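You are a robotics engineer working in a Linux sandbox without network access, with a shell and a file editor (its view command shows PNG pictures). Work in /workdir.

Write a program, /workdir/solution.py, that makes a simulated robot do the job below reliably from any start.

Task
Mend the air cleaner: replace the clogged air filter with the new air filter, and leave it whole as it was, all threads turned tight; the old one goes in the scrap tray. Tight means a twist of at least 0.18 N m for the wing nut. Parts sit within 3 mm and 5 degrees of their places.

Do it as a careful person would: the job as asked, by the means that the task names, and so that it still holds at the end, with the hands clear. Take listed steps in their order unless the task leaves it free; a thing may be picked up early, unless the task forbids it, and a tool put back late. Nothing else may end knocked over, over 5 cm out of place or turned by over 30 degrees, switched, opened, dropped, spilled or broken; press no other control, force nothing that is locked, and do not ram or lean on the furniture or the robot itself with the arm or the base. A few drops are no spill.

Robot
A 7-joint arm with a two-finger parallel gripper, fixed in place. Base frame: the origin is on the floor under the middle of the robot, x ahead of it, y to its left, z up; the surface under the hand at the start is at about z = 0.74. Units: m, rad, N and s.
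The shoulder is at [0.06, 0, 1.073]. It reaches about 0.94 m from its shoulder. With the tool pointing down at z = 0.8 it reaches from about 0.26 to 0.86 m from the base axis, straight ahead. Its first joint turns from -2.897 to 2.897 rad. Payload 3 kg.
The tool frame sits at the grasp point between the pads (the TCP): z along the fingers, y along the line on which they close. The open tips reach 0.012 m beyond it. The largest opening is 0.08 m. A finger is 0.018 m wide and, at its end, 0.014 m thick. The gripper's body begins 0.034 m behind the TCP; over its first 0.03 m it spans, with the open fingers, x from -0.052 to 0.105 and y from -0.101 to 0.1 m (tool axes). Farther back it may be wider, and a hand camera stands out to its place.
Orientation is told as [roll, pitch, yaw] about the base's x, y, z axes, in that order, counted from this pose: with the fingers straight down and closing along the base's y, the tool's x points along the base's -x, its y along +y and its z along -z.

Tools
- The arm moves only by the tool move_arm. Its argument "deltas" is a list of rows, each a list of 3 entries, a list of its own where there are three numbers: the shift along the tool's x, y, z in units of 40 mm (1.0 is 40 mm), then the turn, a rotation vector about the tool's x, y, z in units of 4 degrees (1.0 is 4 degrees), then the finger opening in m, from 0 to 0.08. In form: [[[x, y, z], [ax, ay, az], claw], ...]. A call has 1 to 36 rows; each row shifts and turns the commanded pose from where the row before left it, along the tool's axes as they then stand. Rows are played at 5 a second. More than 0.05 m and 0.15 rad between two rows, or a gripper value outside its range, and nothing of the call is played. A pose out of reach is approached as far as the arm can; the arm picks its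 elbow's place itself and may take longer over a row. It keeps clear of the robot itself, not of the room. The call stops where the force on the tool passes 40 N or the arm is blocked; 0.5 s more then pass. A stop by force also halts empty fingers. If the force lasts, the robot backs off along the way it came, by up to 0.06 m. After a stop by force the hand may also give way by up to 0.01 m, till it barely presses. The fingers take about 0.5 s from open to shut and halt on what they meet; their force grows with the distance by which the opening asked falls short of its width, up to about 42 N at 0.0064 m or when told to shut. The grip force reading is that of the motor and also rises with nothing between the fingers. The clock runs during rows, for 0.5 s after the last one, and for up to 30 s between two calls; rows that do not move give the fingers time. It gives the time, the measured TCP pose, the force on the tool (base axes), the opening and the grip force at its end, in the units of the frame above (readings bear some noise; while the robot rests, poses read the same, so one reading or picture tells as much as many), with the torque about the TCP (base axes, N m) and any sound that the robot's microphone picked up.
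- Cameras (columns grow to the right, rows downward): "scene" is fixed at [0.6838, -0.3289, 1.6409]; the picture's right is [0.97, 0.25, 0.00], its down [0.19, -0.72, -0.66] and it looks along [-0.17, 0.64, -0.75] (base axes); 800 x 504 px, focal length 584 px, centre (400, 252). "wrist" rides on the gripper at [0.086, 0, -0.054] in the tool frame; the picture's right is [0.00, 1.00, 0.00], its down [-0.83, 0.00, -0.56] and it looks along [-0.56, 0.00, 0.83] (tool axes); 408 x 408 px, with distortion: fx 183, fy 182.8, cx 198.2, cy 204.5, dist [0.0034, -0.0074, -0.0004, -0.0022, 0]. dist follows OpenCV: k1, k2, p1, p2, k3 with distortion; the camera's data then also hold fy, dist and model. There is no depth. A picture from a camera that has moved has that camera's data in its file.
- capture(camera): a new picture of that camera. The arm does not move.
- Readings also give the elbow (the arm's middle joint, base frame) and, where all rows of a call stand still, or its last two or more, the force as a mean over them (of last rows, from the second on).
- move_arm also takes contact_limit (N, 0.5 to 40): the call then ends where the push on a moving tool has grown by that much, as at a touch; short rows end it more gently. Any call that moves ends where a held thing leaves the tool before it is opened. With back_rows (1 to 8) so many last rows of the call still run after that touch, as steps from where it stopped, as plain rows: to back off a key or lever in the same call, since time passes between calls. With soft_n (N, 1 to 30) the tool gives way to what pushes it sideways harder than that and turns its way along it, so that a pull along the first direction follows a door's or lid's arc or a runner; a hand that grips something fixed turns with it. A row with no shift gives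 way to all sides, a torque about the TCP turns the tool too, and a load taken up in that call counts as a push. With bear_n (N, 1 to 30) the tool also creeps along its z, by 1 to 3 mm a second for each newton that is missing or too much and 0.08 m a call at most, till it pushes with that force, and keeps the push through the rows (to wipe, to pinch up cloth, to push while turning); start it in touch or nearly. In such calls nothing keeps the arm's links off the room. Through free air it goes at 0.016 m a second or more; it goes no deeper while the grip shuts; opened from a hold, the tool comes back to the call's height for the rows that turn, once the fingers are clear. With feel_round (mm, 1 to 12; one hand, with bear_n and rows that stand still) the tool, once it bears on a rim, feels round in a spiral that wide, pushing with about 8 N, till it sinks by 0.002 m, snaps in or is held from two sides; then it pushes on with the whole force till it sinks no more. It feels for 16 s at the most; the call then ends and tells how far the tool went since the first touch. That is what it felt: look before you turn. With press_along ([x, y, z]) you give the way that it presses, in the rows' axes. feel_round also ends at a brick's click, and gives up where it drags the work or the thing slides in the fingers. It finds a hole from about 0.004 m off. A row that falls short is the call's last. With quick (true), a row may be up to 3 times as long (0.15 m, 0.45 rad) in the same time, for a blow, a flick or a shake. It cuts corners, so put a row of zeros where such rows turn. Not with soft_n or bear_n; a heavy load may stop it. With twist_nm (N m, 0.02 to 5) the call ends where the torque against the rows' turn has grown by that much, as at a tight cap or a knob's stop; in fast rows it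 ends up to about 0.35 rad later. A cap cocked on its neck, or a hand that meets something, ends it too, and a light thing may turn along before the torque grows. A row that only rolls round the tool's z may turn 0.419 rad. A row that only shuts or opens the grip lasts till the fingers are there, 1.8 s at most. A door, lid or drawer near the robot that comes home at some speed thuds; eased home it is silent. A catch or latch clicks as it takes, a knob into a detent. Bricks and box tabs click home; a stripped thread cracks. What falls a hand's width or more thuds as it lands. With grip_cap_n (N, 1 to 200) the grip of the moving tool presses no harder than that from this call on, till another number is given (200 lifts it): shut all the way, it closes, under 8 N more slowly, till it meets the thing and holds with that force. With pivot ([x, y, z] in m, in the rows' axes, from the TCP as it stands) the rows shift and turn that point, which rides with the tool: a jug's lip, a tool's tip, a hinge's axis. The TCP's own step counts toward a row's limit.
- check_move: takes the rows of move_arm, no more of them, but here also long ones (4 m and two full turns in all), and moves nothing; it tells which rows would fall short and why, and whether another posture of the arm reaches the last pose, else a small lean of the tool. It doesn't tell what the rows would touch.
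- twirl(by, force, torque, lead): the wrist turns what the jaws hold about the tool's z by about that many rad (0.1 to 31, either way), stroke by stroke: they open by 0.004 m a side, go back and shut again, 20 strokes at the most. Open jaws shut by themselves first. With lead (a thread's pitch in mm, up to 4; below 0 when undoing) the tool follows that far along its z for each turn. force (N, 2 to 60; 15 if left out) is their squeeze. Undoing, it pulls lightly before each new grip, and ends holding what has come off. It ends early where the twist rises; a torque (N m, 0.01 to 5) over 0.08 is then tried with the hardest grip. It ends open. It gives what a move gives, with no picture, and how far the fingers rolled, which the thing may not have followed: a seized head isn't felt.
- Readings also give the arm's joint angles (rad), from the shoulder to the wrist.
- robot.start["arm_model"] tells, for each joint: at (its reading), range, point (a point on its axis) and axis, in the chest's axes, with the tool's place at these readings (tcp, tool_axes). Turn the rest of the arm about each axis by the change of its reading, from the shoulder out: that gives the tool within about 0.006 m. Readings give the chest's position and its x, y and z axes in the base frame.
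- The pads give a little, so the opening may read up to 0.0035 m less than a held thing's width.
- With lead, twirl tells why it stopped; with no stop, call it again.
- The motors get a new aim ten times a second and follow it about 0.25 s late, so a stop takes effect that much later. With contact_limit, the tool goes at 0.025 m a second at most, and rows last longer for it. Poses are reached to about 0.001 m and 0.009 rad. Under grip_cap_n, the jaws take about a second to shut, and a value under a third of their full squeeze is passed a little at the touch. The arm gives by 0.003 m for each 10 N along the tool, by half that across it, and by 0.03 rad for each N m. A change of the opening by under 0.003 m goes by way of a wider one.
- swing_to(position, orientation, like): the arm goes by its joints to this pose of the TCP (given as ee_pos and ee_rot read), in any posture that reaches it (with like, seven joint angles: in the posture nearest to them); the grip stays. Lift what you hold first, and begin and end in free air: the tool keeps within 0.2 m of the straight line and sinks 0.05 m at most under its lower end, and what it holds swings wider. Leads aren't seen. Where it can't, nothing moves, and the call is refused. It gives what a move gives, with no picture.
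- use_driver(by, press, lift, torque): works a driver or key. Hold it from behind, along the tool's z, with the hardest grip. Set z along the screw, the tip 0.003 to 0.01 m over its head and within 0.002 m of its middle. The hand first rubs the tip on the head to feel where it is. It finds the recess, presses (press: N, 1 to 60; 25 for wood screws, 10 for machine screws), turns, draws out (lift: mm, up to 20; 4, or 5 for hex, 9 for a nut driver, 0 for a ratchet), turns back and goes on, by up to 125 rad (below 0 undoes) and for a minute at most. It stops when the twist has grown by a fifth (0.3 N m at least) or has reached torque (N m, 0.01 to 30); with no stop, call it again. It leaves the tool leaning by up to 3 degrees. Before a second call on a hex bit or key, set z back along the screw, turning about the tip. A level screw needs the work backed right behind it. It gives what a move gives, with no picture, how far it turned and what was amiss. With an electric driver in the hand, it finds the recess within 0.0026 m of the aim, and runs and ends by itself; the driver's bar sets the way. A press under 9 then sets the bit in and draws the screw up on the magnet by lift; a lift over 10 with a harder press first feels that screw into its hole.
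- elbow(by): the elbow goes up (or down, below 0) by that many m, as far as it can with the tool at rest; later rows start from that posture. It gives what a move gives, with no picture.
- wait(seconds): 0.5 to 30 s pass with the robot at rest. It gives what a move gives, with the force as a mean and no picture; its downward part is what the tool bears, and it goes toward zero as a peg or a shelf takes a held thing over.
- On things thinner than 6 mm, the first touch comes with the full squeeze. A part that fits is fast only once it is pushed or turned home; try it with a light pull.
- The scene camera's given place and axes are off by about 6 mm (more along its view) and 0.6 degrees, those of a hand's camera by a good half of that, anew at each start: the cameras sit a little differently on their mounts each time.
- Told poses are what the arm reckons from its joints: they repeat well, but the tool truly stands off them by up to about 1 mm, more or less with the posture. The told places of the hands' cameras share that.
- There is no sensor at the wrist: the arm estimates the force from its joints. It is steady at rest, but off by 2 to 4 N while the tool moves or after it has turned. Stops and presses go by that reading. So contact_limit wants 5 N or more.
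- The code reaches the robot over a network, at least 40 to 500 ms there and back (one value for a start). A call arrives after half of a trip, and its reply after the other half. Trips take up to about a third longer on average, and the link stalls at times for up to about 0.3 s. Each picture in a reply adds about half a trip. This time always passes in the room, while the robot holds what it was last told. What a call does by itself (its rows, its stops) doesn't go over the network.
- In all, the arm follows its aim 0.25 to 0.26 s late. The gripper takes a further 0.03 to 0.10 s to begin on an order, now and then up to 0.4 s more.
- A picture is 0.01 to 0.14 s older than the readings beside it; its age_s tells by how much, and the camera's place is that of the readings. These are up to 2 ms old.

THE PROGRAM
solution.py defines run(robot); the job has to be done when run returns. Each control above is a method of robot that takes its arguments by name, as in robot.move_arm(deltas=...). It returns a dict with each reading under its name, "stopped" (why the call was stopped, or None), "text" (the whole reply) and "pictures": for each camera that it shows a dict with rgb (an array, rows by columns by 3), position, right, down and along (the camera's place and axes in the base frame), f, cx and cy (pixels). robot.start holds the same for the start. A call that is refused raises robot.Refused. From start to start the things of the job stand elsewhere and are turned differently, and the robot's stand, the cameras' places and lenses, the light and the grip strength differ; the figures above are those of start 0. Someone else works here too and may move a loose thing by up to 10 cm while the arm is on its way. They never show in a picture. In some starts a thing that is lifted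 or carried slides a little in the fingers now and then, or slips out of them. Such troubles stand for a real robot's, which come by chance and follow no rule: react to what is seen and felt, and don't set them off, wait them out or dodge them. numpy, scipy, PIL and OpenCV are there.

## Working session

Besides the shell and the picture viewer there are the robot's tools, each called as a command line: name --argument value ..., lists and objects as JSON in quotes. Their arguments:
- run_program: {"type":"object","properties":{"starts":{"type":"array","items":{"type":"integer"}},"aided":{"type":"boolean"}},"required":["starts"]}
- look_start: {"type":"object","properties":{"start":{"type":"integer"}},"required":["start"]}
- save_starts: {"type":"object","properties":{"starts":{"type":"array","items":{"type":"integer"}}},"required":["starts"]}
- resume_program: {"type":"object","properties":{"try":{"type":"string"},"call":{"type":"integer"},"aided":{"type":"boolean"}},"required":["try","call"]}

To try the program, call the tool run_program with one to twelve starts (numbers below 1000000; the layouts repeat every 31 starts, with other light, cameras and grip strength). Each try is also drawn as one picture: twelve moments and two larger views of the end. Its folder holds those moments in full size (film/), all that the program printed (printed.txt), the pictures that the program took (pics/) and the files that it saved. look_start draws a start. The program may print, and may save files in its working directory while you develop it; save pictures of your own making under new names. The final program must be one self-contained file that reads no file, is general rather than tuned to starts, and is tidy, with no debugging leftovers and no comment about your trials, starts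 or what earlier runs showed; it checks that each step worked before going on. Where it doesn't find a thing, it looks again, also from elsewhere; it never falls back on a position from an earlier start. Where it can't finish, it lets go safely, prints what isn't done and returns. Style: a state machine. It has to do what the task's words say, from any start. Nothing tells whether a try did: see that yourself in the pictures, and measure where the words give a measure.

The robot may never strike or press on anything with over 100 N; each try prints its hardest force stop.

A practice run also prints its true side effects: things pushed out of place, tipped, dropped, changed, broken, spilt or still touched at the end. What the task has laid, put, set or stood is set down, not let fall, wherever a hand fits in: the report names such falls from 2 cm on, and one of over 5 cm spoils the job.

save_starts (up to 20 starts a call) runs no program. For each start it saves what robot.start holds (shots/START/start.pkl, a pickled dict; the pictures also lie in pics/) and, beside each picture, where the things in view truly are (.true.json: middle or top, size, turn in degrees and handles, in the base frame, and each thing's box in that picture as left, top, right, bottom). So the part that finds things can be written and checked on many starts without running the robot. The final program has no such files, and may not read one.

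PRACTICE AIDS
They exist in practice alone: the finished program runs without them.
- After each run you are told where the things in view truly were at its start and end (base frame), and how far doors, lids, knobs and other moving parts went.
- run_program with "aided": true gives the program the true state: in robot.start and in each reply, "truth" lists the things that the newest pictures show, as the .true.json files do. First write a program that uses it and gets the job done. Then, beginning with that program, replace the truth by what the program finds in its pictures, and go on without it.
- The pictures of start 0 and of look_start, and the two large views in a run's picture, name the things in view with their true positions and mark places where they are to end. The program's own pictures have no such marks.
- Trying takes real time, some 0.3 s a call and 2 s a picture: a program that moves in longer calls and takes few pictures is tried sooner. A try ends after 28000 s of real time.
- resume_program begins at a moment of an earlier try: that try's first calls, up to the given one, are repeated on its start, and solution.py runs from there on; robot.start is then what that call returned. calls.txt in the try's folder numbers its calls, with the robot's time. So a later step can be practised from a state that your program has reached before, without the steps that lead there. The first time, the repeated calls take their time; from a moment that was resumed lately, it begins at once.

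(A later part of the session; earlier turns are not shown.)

```bash
cd /workdir && ls && cat src/p1.py src/p2.py
```

```text
dev
pics
runs
shots
solution.py
src
start0
"""Replaces the filter of a small engine's air cleaner.

A state machine takes off the wing nut and the cover, puts the clogged filter in the scrap tray, fits the new
filter and the cover, and runs the nut down tight. Each state first looks where its part is, so it can be entered
again after a slip or after somebody has moved a thing. Poses are 4 x 4 matrices in the base frame (m, rad).
"""
from copy import copy
from dataclasses import dataclass, replace
from enum import Enum
from itertools import product

import cv2
import numpy as np
from numpy.linalg import inv, norm
from scipy.optimize import least_squares
from scipy.spatial.transform import Rotation


class Trouble(Exception):
    """A step has not worked."""


# ---------------------------------------------------------------------------------------------------- geometry

DOWN = np.diag([-1.0, 1.0, -1.0])


def pose(position=(0, 0, 0), rotation=np.eye(3)):
    T = np.eye(4)
    T[:3, :3], T[:3, 3] = rotation, position
    return T


def turn(x=0.0, y=0.0, z=0.0):
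    return cv2.Rodrigues(np.array([x, y, z], float))[0]


def moved(T, x=0.0, y=0.0, z=0.0):
    return pose((x, y, z)) @ T


def apply(T, points):
    return np.asarray(points) @ T[:3, :3].T + T[:3, 3]


def wrap(angle, period=2 * np.pi):
    return (angle + period / 2) % period - period / 2


def bearing(vector):
    return np.arctan2(vector[1], vector[0])


def heading(yaw):
    return np.array([np.cos(yaw), np.sin(yaw), 0.0])


def apart(A, B):
    """Level distance between two poses."""
    return norm(A[:2, 3] - B[:2, 3])


def tilt(T):
    return np.arccos(np.clip(T[2, 2], -1, 1))


def lathe(*rings, sides=48):
    """Points on rings, given as (radius, height), about the z axis."""
    a = np.linspace(0, 2 * np.pi, sides, endpoint=False)
    return np.vstack([np.c_[r * np.cos(a), r * np.sin(a), np.full(sides, h)] for r, h in rings])


def grid(*axes):
    return np.stack(np.meshgrid(*axes, indexing="ij"), -1).reshape(-1, len(axes)).astype(float)


def span(low, high, step):
    return np.linspace(low, high, int(np.ceil((high - low) / step - 1e-6)) + 1)


def border(x, y, z, step):
    """Points round a level rectangle."""
    return np.vstack([grid(span(*x, step), y, [z]), grid(x, span(*y, step)[1:-1], [z])])


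# ------------------------------------------------------------------------------------------------ things' shapes

BENCH = 0.74
SEAT = BENCH + 0.075
STUD_TIP = SEAT + 0.086
THREAD_PITCH = 0.001


@dataclass(frozen=True, eq=False)
class Part:
    """A part that goes on the stud. Its frame is in the middle of its foot, with z along its bore."""
    name: str
    colour: str
    pieces: tuple        # convex pieces, each as its corners
    radius: float
    height: float
    seat: float          # height of its foot when fitted
    grip_width: float
    grip_height: float   # of the TCP over its foot
    squeeze: float


WING = np.array([(x, y, z) for x, z in ((0.006, 0.001), (0.012, 0.004), (0.019, 0.012), (0.019, 0.021),
                                        (0.013, 0.021), (0.006, 0.011)) for y in (-0.0017, 0.0017)])
NUT_SHAPE = (lathe((0.0068, 0), (0.0068, 0.0105), sides=16), WING, WING * [-1, 1, 1])
COVER_SHAPE = (lathe((0.038, 0), (0.038, 0.056), (0.034, 0.06)), lathe((0.023, 0.056), (0.023, 0.075), (0.021, 0.077)))
FILTER_SHAPE = (lathe((0.028, 0), (0.028, 0.052)),)

NUT = Part("wing nut", "steel", NUT_SHAPE, 0.019, 0.021, SEAT + 0.077, 0.0125, 0.015, 200)
COVER = Part("cover", "red", COVER_SHAPE, 0.038, 0.077, SEAT, 0.0455, 0.074, 30)
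OLD_FILTER = Part("clogged filter", "brown", FILTER_SHAPE, 0.028, 0.052, SEAT, 0.0555, 0.0535, 20)
NEW_FILTER = Part("new filter", "orange", FILTER_SHAPE, 0.028, 0.052, SEAT, 0.0555, 0.0535, 20)
COVER_ABOVE_BASE = replace(COVER, pieces=tuple(np.maximum(piece, [-1, -1, 0.011]) for piece in COVER_SHAPE))

# Solids are (x range, y range, z range, radius by which the plan is widened).
# The engine's frame is on the bench under the stud, with y towards the block and x towards the fan.
ENGINE_SOLIDS = (
    ((0, 0), (0, 0), (0.08, 0.161), 0.004),                # stud
    ((0, 0), (0, 0), (0.069, 0.081), 0.0425),              # base of the air cleaner
    ((0, 0), (0, 0.07), (0.01, 0.07), 0.02),               # elbow and carburettor
    ((0.02, 0.05), (0.06, 0.087), (0.03, 0.11), 0.003),    # fuel hose
    ((-0.1, 0.16), (0.075, 0.2), (0, 0.006), 0),           # foot plate
    ((-0.037, 0.086), (0.087, 0.187), (0, 0.156), 0),      # block and tank
    ((0.042, 0.042), (0.137, 0.137), (0.15, 0.168), 0.019),  # fuel cap
    ((-0.092, -0.037), (0.097, 0.177), (0.03, 0.1), 0),    # fins
    ((-0.105, -0.09), (0.11, 0.164), (0.04, 0.092), 0),    # cylinder head
    ((0.07, 0.118), (0.083, 0.191), (0, 0.114), 0),        # fan housing
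    ((0.085, 0.143), (0.088, 0.102), (0.092, 0.116), 0),   # starter handle
)
TRAY_X, TRAY_Y, TRAY_RIM, TRAY_FLOOR = 0.075, 0.065, 0.032, 0.004
TRAY_SOLIDS = tuple(wall for s in (-1, 1) for wall in (
    ((s * TRAY_X, s * TRAY_X), (-TRAY_Y, TRAY_Y), (0, TRAY_RIM), 0.002),
    ((-TRAY_X, TRAY_X), (s * TRAY_Y, s * TRAY_Y), (0, TRAY_RIM), 0.002)))
# The leaflet's frame is in the middle of its front foot; it leans back along y.
LEAFLET_X, LEAFLET_TOP, LEAFLET_LEAN = 0.21, 0.265, 0.5
LEAFLET_SOLIDS = tuple(((-LEAFLET_X, LEAFLET_X), (LEAFLET_LEAN * z, 0.19), (z, z + 0.045), 0)
                       for z in np.arange(0, LEAFLET_TOP, 0.045))


def leaflet_face(xs, zs):
    points = grid(xs, [0], zs)
    points[:, 1] = LEAFLET_LEAN * points[:, 2]
    return points


# A pattern lists (points, colour, weight): the points should show that colour, or not show it if the weight is below 0.
ENGINE_PATTERN = (
    (border((-0.028, 0.078), (0.095, 0.18), 0.155, 0.02), "pale", 1),
    (grid([0.088, 0.096], [0.09, 0.1], [0.05, 0.07]), "red", 0.5),
    *((border((-0.1 + d, 0.16 - d), (0.075 + d, 0.2 - d), 0.006, 0.015), "blue", -np.sign(d))
      for d in (-0.008, -0.003, 0.003, 0.008)))
TRAY_PATTERN = (
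    (grid([-0.04, 0, 0.04], [-0.035, 0, 0.035], [TRAY_RIM]), "blue", -0.5),
    *((border((d - TRAY_X, TRAY_X - d), (d - TRAY_Y, TRAY_Y - d), TRAY_RIM, 0.025), "blue", -np.sign(d))
      for d in (-0.012, -0.003, 0.003, 0.012)))
LEAFLET_PATTERN = (
    (leaflet_face(span(-0.2, 0.2, 0.04), [0.006, 0.02]), "blue", -1),
    (leaflet_face([-0.202, 0.202], [0.01, 0.03, 0.05]), "blue", -0.5),
    (leaflet_face([-0.22, 0.22], [0, 0.01, 0.02]), "blue", 0.5),
    (grid(span(-0.2, 0.2, 0.04), [-0.02, -0.006], [0]), "blue", 1),
    (leaflet_face(span(-0.17, 0.17, 0.07), span(0.04, 0.23, 0.05)), "print", 1))
WING_RIDGE = np.array([(s * x, 0, z) for s in (-1, 1) for x, z in (
    (0.009, 0.015), (0.011, 0.018), (0.013, 0.021), (0.0155, 0.021), (0.018, 0.021))])
WINGS_ON_COVER_PATTERN = tuple((WING_RIDGE + [0, y, 0], "red", 1 if abs(y) > 0.002 else -1)
                               for y in (-0.0032, -0.001, 0, 0.001, 0.0032))
NUT_ON_BENCH_PATTERN = (
    (WING_RIDGE, "odd", 1), (lathe((0.005, 0.0105), sides=12), "odd", 1),
    (np.vstack([WING_RIDGE + [0, y, 0] for y in (-0.004, 0.004)]), "odd", -1),
    (grid([-0.022, 0.022], [0], [0.021]), "odd", -0.5), (grid([-0.003, 0.003], [-0.01, 0.01], [0.01]), "odd", -0.5))


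# ------------------------------------------------------------------------------------------------------ vision

def blur(image, sigma):
    return cv2.GaussianBlur(image, (0, 0), sigma)


def sample(image, px):
    """Bilinear lookup at pixel positions of any shape; 0 outside the picture."""
    rows = np.asarray(px, np.float32).reshape(-1, px.shape[-2], 2) if px.size else ()
    values = [cv2.remap(image, rows[i:i + 30000], None, cv2.INTER_LINEAR) for i in range(0, len(rows), 30000)]
    return np.concatenate(values or [[]]).reshape(px.shape[:-1] + image.shape[2:])


def fingers(opening):
    """The two fingers as convex pieces in the tool frame."""
    tip = grid([-0.01, 0.01], [0, 0.015], [-0.01, 0.012])
    root = np.vstack([tip[tip[:, 2] < 0], grid([-0.012, 0.012], [0.002, 0.031], [-0.036])])
    return [(piece + [0, opening / 2, 0]) * [1, side, 1] for piece in (tip, root) for side in (-1, 1)]


class View:
    """An undistorted picture with its camera's pose and its colour maps (1 yes, -1 no, 0 can't tell)."""

    def __init__(self, picture, mount=np.eye(4), tool=None, opening=0.0):
        f, cx, cy = picture["f"], picture["cx"], picture["cy"]
        rgb = np.asarray(picture["rgb"], np.float32)
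        if "dist" in picture:
            lens, ideal = (np.array([[f, 0, cx], [0, fy, cy], [0, 0, 1]]) for fy in (picture.get("fy", f), f))
            lookup = cv2.initUndistortRectifyMap(lens, np.asarray(picture["dist"], float), None, ideal,
                                                 rgb.shape[1::-1], cv2.CV_32FC1)
            rgb = cv2.remap(rgb, *lookup, cv2.INTER_LINEAR, borderMode=cv2.BORDER_REPLICATE)
        axes = Rotation.from_matrix(np.c_[picture["right"], picture["down"], picture["along"]]).as_matrix()
        self.f, self.centre = f, np.array([cx, cy]) - 0.5
        self.told = pose(picture["position"], axes)
        self.pose = self.told @ mount
        self.visible = np.ones(rgb.shape[:2], np.float32)
        if tool is None:
            pixels = rgb[::4, ::4].reshape(-1, 3) + 1
            order = np.argsort(pixels[:, 2] / pixels[:, 0])
            white = np.median(pixels[order[len(order) // 7:len(order) // 3]], 0)
        else:
            palm = grid([-0.02, 0.021], [-0.1, 0.1], [-0.06, -0.036])
            self.visible -= self.silhouette([apply(tool, piece) for piece in fingers(opening) + [palm]], margin=3)
            white = np.median(rgb[-8:].reshape(-1, 3), 0) + 1
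        self.rgb = rgb * (white.mean() / white)
        self.colours, self.contrasts = self.colour_maps()

    def colour_maps(self):
        """Per colour, the map that tells it and the map in which its edges are placed."""
        r, g, b = cv2.split(blur(self.rgb, 0.7))
        warm, yellow = np.log((r + 8) / (g + 8)), np.log((g + 8) / (b + 8))
        blue = -warm - yellow
        light = np.log((r + g + b) / 3 + 8)
        bench = blue > 0.15
        light -= np.median(light[bench] if bench.any() else light)
        scores = {
            "red": np.minimum(warm - 0.42, 0.42 * warm - yellow) / 0.12,
            "orange": np.minimum(np.minimum(yellow - 0.33, yellow - 0.42 * warm), warm + 0.05) / 0.1,
            "brown": np.minimum(-blue - 0.12 * light - 0.28, 0.4 - np.maximum(warm, yellow)) / 0.08,
            "blue": (blue - 0.11) / 0.08,
            "pale": np.minimum(light + 0.1, 0.25 - abs(blue + 0.12)) / 0.1,
            "odd": (cv2.medianBlur(np.clip(blue * 250 + 100, 0, 255).astype(np.uint8), 41) / np.float32(250) - 0.4 - blue - 0.08) / 0.08,
            "print": (blur(abs(blur(light, 1) - blur(light, 3)), 6) - 0.03) / 0.02,
        }
        contrasts = {"red": r - 1.5 * g, "orange": 0.3 * r + g - 1.5 * b, "brown": -b}
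        return {name: np.clip(score, -1, 1) for name, score in scores.items()}, contrasts

    def project(self, points):
        q = (np.asarray(points) - self.pose[:3, 3]) @ self.pose[:3, :3]
        return self.f * q[..., :2] / np.maximum(q[..., 2:], 0.01) + self.centre

    def at_height(self, px, z):
        """The point at height z that a pixel shows."""
        eye, ray = self.pose[:3, 3], self.pose[:3, :3] @ np.append((px - self.centre) / self.f, 1)
        return eye + ray * (z - eye[2]) / min(ray[2], -0.01)

    def scale(self, point):
        """Pixels to the metre at a point."""
        return self.f / max((point - self.pose[:3, 3]) @ self.pose[:3, 2], 0.01)

    def shows(self, colour, points):
        return sample(self.colours[colour] * self.visible, self.project(points))

    def silhouette(self, pieces, margin=0):
        mask = np.zeros(self.visible.shape, np.uint8)
        for piece in pieces:
            if ((piece - self.pose[:3, 3]) @ self.pose[:3, 2]).max() > 0.01:
                cv2.fillConvexPoly(mask, cv2.convexHull(self.project(piece).round().astype(np.int32)), 1)
        return cv2.dilate(mask, np.ones((2 * margin + 1, 2 * margin + 1), np.uint8))

    def without(self, pieces):
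        """This view, blind where it shows the given convex pieces."""
        view = copy(self)
        view.visible = self.visible * (1 - self.silhouette(pieces, margin=2))
        return view

    def blobs(self, colour):
        """Middle and area of each patch of a colour."""
        mask = (blur(self.colours[colour], 1) * self.visible > 0).astype(np.uint8)
        _, _, stats, middles = cv2.connectedComponentsWithStats(mask)
        return zip(middles[1:], stats[1:, cv2.CC_STAT_AREA])

    def outline(self, part, T):
        """The visible outline of a part: points in its frame, their pixels and the outward normals there."""
        hulls = []
        for piece in part.pieces:
            px = self.project(apply(T, piece))
            order = cv2.convexHull(px.astype(np.float32), returnPoints=False)[:, 0]
            sides = np.roll(px[order], -1, 0) - px[order]
            lengths = norm(sides, axis=1) + 1e-9
            hulls.append((piece[order], px[order], sides[:, ::-1] * [1, -1] / lengths[:, None], lengths))
        found = []
        for k, (corners, _, normals, lengths) in enumerate(hulls):
            ends = np.cumsum(lengths)
            along = np.linspace(0, ends[-1], int(np.clip(ends[-1] / 2, 12, 200)), endpoint=False)
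            i = np.searchsorted(ends, along, side="right")
            left = ((ends[i] - along) / lengths[i])[:, None]
            points = corners[i] * left + np.roll(corners, -1, 0)[i] * (1 - left)
            px = self.project(apply(T, points))
            keep = sample(self.visible, px) > 0.99
            for _, other, other_normals, _ in hulls[:k] + hulls[k + 1:]:
                keep &= (px @ other_normals.T - (other * other_normals).sum(1)).max(1) > 0.5
            found.append((points[keep], px[keep], normals[i][keep]))
        return [np.vstack(column) for column in zip(*found)]

    def edges(self, part, T, reach):
        """The outline, with each pixel moved to the strongest edge within reach."""
        points, px, normals = self.outline(part, T)
        steps = np.arange(-reach - 1, reach + 1.01, 0.25)
        lines = px[:, None] + steps[:, None] * normals[:, None]
        values = sample(self.contrasts[part.colour], lines)
        fall = (values[:, :-8] - values[:, 8:]) * (sample(self.visible, lines)[:, 8:] > 0.99)
        best = fall.argmax(1)
        keep = (fall.max(1) > 12) & (best > 0) & (best < fall.shape[1] - 1)
        return points[keep], (px + steps[4:-4][best][:, None] * normals)[keep], normals[keep]

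    def support(self, part, T):
        """The share of a part's outline that has its colour inside and another outside."""
        _, px, normals = self.outline(part, T)
        scale = self.scale(T[:3, 3])
        step = normals * max(2, 0.003 * scale)
        colour = self.colours[part.colour]
        good = (sample(colour, px - step) > 0) & (sample(colour, px + step) < 0)
        return good.sum() / max(len(good), min(2 * part.radius * scale, 100), 10)


def fit(views, part, place, spread, reaches=(8, 4, 2)):
    """Fits a part's outline to the edges. place(x) is its pose; x is expected within about spread of 0."""
    spread = np.asarray(spread, float)
    x = np.zeros(len(spread))

    def misfit(x, matches):
        T = place(x * spread)
        return np.concatenate([x] + [((view.project(apply(T, points)) - px) * normals).sum(1)
                                     for view, (points, px, normals) in zip(views, matches)])

    for reach in reaches:
        T = place(x * spread)
        matches = [view.edges(part, T, reach) for view in views]
        x = least_squares(misfit, x, loss="soft_l1", f_scale=0.5, ftol=1e-4, max_nfev=30, args=(matches,)).x
    return place(x * spread)


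def fit_resting(view, part, guess):
    """Slides and turns a guess on its support until it fits the picture."""
    middle = apply(guess, (0, 0, part.height / 2))
    reach = max(4, 0.4 * part.radius * view.scale(middle))
    return fit([view], part, lambda x: pose(middle + (x[0], x[1], 0), turn(z=x[2])) @ moved(guess, *-middle),
               (0.02, 0.02, 0.3), (reach, reach / 2, 2))


def match(views, pattern, places):
    """How well (-1 to 1) the views show a pattern at each of the places (x, y, z, yaw)."""
    cos, sin = np.cos(places[:, 3:]), np.sin(places[:, 3:])
    total = 0
    for points, colour, weight in pattern:
        x, y, z = points.T
        world = np.stack([cos * x - sin * y, sin * x + cos * y, 0 * cos + z], -1) + places[:, None, :3]
        total += weight * sum(view.shows(colour, world).mean(1) for view in views)
    return total / len(views) / sum(abs(weight) for _, _, weight in pattern)


def search(views, pattern, middle, reach, yaws, step=0.02):
    """The pose within reach of a point at which a pattern matches best, from coarse to fine, and its score."""
    shifts = span(-reach, reach, step)
    places = grid(shifts, shifts, [0], yaws) + [*middle, 0]
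    cell = np.array([step * (reach > 0), step * (reach > 0), 0, yaws[1] - yaws[0]])
    around = np.unique(grid(*[(-1, 0, 1)] * 4) * cell, axis=0)
    for shrink, kept in ((2, 30), (3, 10), (5, 5), (8, 3), (16, 1)):
        best = places[np.argsort(-match(views, pattern, places))[:kept]]
        places = (best[:, None] + around / shrink).reshape(-1, 4)
    scores = match(views, pattern, places)
    best = places[scores.argmax()]
    return pose(best[:3], turn(z=best[3])), scores.max()


def find_closed_cleaner(view):
    """The best guess at the fitted cover's pose in one picture, and its support."""
    best = None, 0.0
    for px, area in view.blobs(COVER.colour):
        middle = view.at_height(px, SEAT + COVER.height / 2)
        if norm(middle[:2]) < 0.95 and 0.3 < area / (2 * COVER.radius * view.scale(middle)) ** 2 < 3:
            T = fit_resting(view, COVER, pose((*middle[:2], SEAT)))
            best = max(best, (T, view.support(COVER, T)), key=lambda found: found[1])
    return best


def calibrate(views, guess):
    """Fits the hand camera's mounting error and the cover's place to views of the fitted cover."""
    def place(x):
        for view in views:
            view.pose = view.told @ pose(x[:3], turn(*x[3:6]))
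        return moved(guess, x[6], x[7])

    T = fit(views, COVER_ABOVE_BASE, place, [0.0015] * 3 + [0.003] * 3 + [0.02] * 2, (14, 10, 5, 2.5, 2))
    return inv(views[0].told) @ views[0].pose, T
```

```bash
cd /workdir && cat src/p3.py
```

```text
# --------------------------------------------------------------------------------------------------------- arm

WIDE_OPEN = 0.08
WRIST_MIDDLE, WRIST_PLAY = 0.785, 2.45   # the tool's yaw, counted from its bearing, stays in this range
REACH = 0.3, 0.86
STRIDE, SWING, SPIN = 0.035, 0.14, 0.4   # the longest row: shift, turn, and turn about the tool's z alone
TOUCH = 5.5


def hand_pose(position, yaw, pitch=0.0, roll=0.0):
    return pose(position, Rotation.from_euler("xyz", (roll, pitch, yaw)).as_matrix() @ DOWN)


def hand_angles(T):
    """Yaw, pitch and roll of a tool pose, the yaw on the branch that the wrist can reach."""
    roll, pitch, yaw = Rotation.from_matrix(T[:3, :3] @ DOWN).as_euler("xyz")
    middle = bearing(T[:3, 3]) + WRIST_MIDDLE
    return np.array([middle + wrap(yaw - middle), pitch, roll])


def wrist_allows(T):
    return abs(hand_angles(T)[0] - bearing(T[:3, 3]) - WRIST_MIDDLE) < WRIST_PLAY


def between(A, B, share):
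    return hand_pose(A[:3, 3] * (1 - share) + B[:3, 3] * share, *hand_angles(A) * (1 - share) + hand_angles(B) * share)


def route(corners, stride=STRIDE, swing=SWING):
    """Evenly spaced tool poses along straight lines through the corners, without the first."""
    poses = []
    for A, B in zip(corners, corners[1:]):
        count = 1 + int(max(norm(B[:3, 3] - A[:3, 3]) / stride, abs(hand_angles(B) - hand_angles(A)).sum() / swing))
        poses += [between(A, B, (i + 1) / count) for i in range(count)]
    return poses


def hand_points(opening):
    """Points on the fingers, palm, camera and wrist, in the tool frame."""
    finger = np.vstack([grid([-0.01, 0, 0.01], span(0, back, 0.008), [z])
                        for z, back in ((0.012, 0.014), (0, 0.014), (-0.01, 0.015), (-0.02, 0.021), (-0.03, 0.028))])
    finger[:, 1] += opening / 2
    palm = [border((-x, x), (-0.102, 0.102), z, 0.008) for z, x in ((-0.034, 0.021), (-0.06, 0.029), (-0.09, 0.033))]
    return np.vstack([finger, finger * [1, -1, 1], *palm,
                      grid([-0.01, 0, 0.01], span(-0.1, 0.1, 0.01), [-0.034]),
                      grid(span(0.03, 0.105, 0.01), span(-0.02, 0.02, 0.01), [-0.034, -0.075]),
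                      grid([-0.052, -0.04], span(-0.025, 0.025, 0.01), [-0.045, -0.075, -0.1]),
                      lathe((0.05, -0.11), (0.09, -0.14), (0.14, -0.17), (0.14, -0.24), sides=24)])


class Arm:
    """Moves the tool to absolute poses and keeps the newest readings."""

    def __init__(self, robot):
        self.robot = robot
        self.reading = robot.start
        self.aim = self.tool
        self.opening = WIDE_OPEN

    @property
    def tool(self):
        return hand_pose(self.reading["ee_pos"], *self.reading["ee_rot"][::-1])

    @property
    def width(self):
        return self.reading["gripper_width"]

    @property
    def twist(self):
        return self.reading["moment"][2]

    def rows(self, poses):
        steps = [inv(A) @ B for A, B in zip([self.aim] + poses, poses)]
        return [[(step[:3, 3] / 0.04).tolist(), (Rotation.from_matrix(step[:3, :3]).as_rotvec(degrees=True) / 4).tolist(),
                 float(self.opening)] for step in steps]

    def play(self, poses, **options):
        """Runs the tool through the poses. Returns why it stopped early, or None."""
        for first in range(0, len(poses), 36):
            batch = poses[first:first + 36]
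            self.reading = self.robot.move_arm(deltas=self.rows(batch), **options)
            stopped = self.reading["stopped"]
            # Rows count from the commanded pose, which isn't told: it lies between our aim and the measured pose.
            astray = stopped or "bear_n" in options or norm(batch[-1][:3, 3] - self.tool[:3, 3]) > 0.005
            self.aim = between(batch[-1], self.tool, 1 if astray else 0.5)
            if stopped:
                return stopped
        return None

    def go(self, *corners, stride=STRIDE, swing=SWING):
        stopped = self.play(route([self.aim, *corners], stride, swing))
        if stopped:
            raise Trouble(f"the arm stopped: {stopped}")
        error = inv(corners[-1]) @ self.tool
        if norm(error[:3, 3]) > 0.008 or np.trace(error) < 3.99:
            raise Trouble("the arm fell short of its goal")

    def settle(self, goal, within=0.0005):
        for _ in range(3):
            if apart(self.tool, goal) < within and abs(self.tool[2, 3] - goal[2, 3]) < 0.0012:
                break
            self.go(goal)

    def touch(self, goal, stride=0.004, force=TOUCH):
        """Feels its way towards a pose. Returns whether something was met on the way."""
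        return bool(self.play(route([self.aim, goal], stride), contact_limit=force))

    def grip(self, opening, **options):
        self.opening = opening
        self.play([self.aim], **options)

    def rest(self):
        self.reading = self.robot.wait(seconds=0.5)


# -------------------------------------------------------------------------------------------------------- room

class Room:
    """Where the things on the bench were last seen."""

    def __init__(self):
        self.engine = self.tray = self.leaflet = None
        self.parts = {}

    def solids(self, without=()):
        things = {"engine": (self.engine, ENGINE_SOLIDS), "tray": (self.tray, TRAY_SOLIDS),
                  "leaflet": (self.leaflet, LEAFLET_SOLIDS)}
        things |= {part: (T, [((0, 0), (0, 0), (0, part.height), part.radius)]) for part, T in self.parts.items()}
        return [(T, solids) for name, (T, solids) in things.items() if T is not None and name not in without]

    def pieces(self, without=()):
        return [apply(T, (grid(x, y, z)[:, None] + lathe((r, 0), sides=16)).reshape(-1, 3))
                for T, solids in self.solids(without) for x, y, z, r in solids]

    def distance(self, points, without=()):
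        """From each point to the nearest thing; below 0 inside it."""
        def outside(a, b):
            return np.hypot(np.maximum(a, 0), np.maximum(b, 0)) + np.minimum(np.maximum(a, b), 0)

        nearest = np.ones(np.shape(points)[:-1])
        for T, solids in self.solids(without):
            local = apply(inv(T), points)
            for *ranges, radius in solids:
                x, y, z = np.moveaxis(abs(local - np.mean(ranges, 1)) - np.ptp(ranges, axis=1) / 2, -1, 0)
                nearest = np.minimum(nearest, outside(outside(x, y) - radius, z))
        return nearest

    def stud(self, z):
        return np.array([*self.engine[:2, 3], z])

    def on_stud(self, T):
        return apart(T, self.engine) < 0.008 and T[2, 3] > SEAT - 0.01

    def in_tray(self, point, margin=0.0):
        return self.tray is not None and all(abs(apply(inv(self.tray), point)[:2]) + margin < (TRAY_X, TRAY_Y))

    def floor(self, point):
        return BENCH + TRAY_FLOOR * self.in_tray(point)

    def free_spots(self, view):
        """Bare places on the bench, those near the stud and far from other things first."""
        spots = apply(self.engine, grid(span(-0.34, 0.34, 0.02), span(-0.26, 0.06, 0.02), [0]))
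        bare = view.shows("blue", spots[:, None] + lathe((0.012, 0), (0.028, 0), (0.044, 0), sides=16)).min(1) > 0
        inland = view.shows("blue", spots[:, None] + lathe((0.07, 0), (0.1, 0), sides=16)).clip(0, 0.5).mean(1)
        elbow_room = np.minimum(self.distance(spots + (0, 0, 0.03)), 0.11)
        cost = norm(spots - self.stud(BENCH), axis=1) - 3 * elbow_room - 0.5 * inland
        usable = bare & (elbow_room > 0.055) & (abs(norm(spots[:, :2], axis=1) - np.mean(REACH)) < 0.2)
        return spots[usable][np.argsort(cost[usable])]

    def find_tray(self, view, near=None):
        middle, reach = (self.stud(BENCH), 0.5) if near is None else (near[:3, 3], 0.14)
        tray, score = search([view.without(self.pieces(["tray"]))], TRAY_PATTERN, middle, reach, span(0, 2.9, 0.27))
        if score > 0.4:
            self.tray = tray
        return score > 0.4

    def find_fitted(self, part, view):
        """A part's pose if the view shows it on the stud."""
        if part is NUT:
            height = self.parts[NUT][2, 3] if NUT in self.parts and self.on_stud(self.parts[NUT]) else NUT.seat + 0.005
            T, score = search([view], WINGS_ON_COVER_PATTERN, self.stud(height), 0.001, span(0, np.pi, 0.05), 0.001)
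            return pose(self.stud(height), T[:3, :3]) if score > 0.3 else None
        T = pose(self.stud(SEAT))
        top = apply(T, lathe((0.014, part.height), (0.02, part.height)))
        return T if view.shows(part.colour, top).mean() > 0.3 else None

    def find_loose(self, part, view):
        """A part's pose if the view shows it on the bench or in the tray."""
        view = view.without(self.pieces([part, "tray"]))
        if part is NUT:
            T, score = search([view], NUT_ON_BENCH_PATTERN, self.parts[NUT][:3, 3] * [1, 1, 0] + [0, 0, BENCH], 0.02, span(0, np.pi, 0.15), 0.002)
            return T if score > 0.2 else None
        best, least = None, 0.45
        for px, area in view.blobs(part.colour):
            middle = view.at_height(px, BENCH + part.radius)
            if norm(middle[:2]) > 0.95 or not 0.12 < area / (2 * part.radius * view.scale(middle)) ** 2 < 3:
                continue
            floor = self.floor(middle)
            guesses = [pose((*middle[:2], floor))]
            guesses += [pose((*middle[:2], floor + part.radius), turn(z=yaw) @ turn(y=np.pi / 2))
                        @ pose((0, 0, -part.height / 2)) for yaw in np.arange(8) * np.pi / 4]
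            for guess in guesses:
                T = fit_resting(view, part, guess)
                score = view.support(part, T) - 0.03 * tilt(T)
                if score > least:
                    best, least = T, score
        return best

    def find(self, part, view):
        T = self.find_fitted(part, view)
        return self.find_loose(part, view) if T is None else T

    def follow(self, part, view):
        """The pose of a part that the view shows about where it was last seen."""
        if part is NUT:
            return self.parts[NUT]
        T = fit_resting(view, part, self.parts[part])
        return T if view.support(part, T) > 0.45 else None
```

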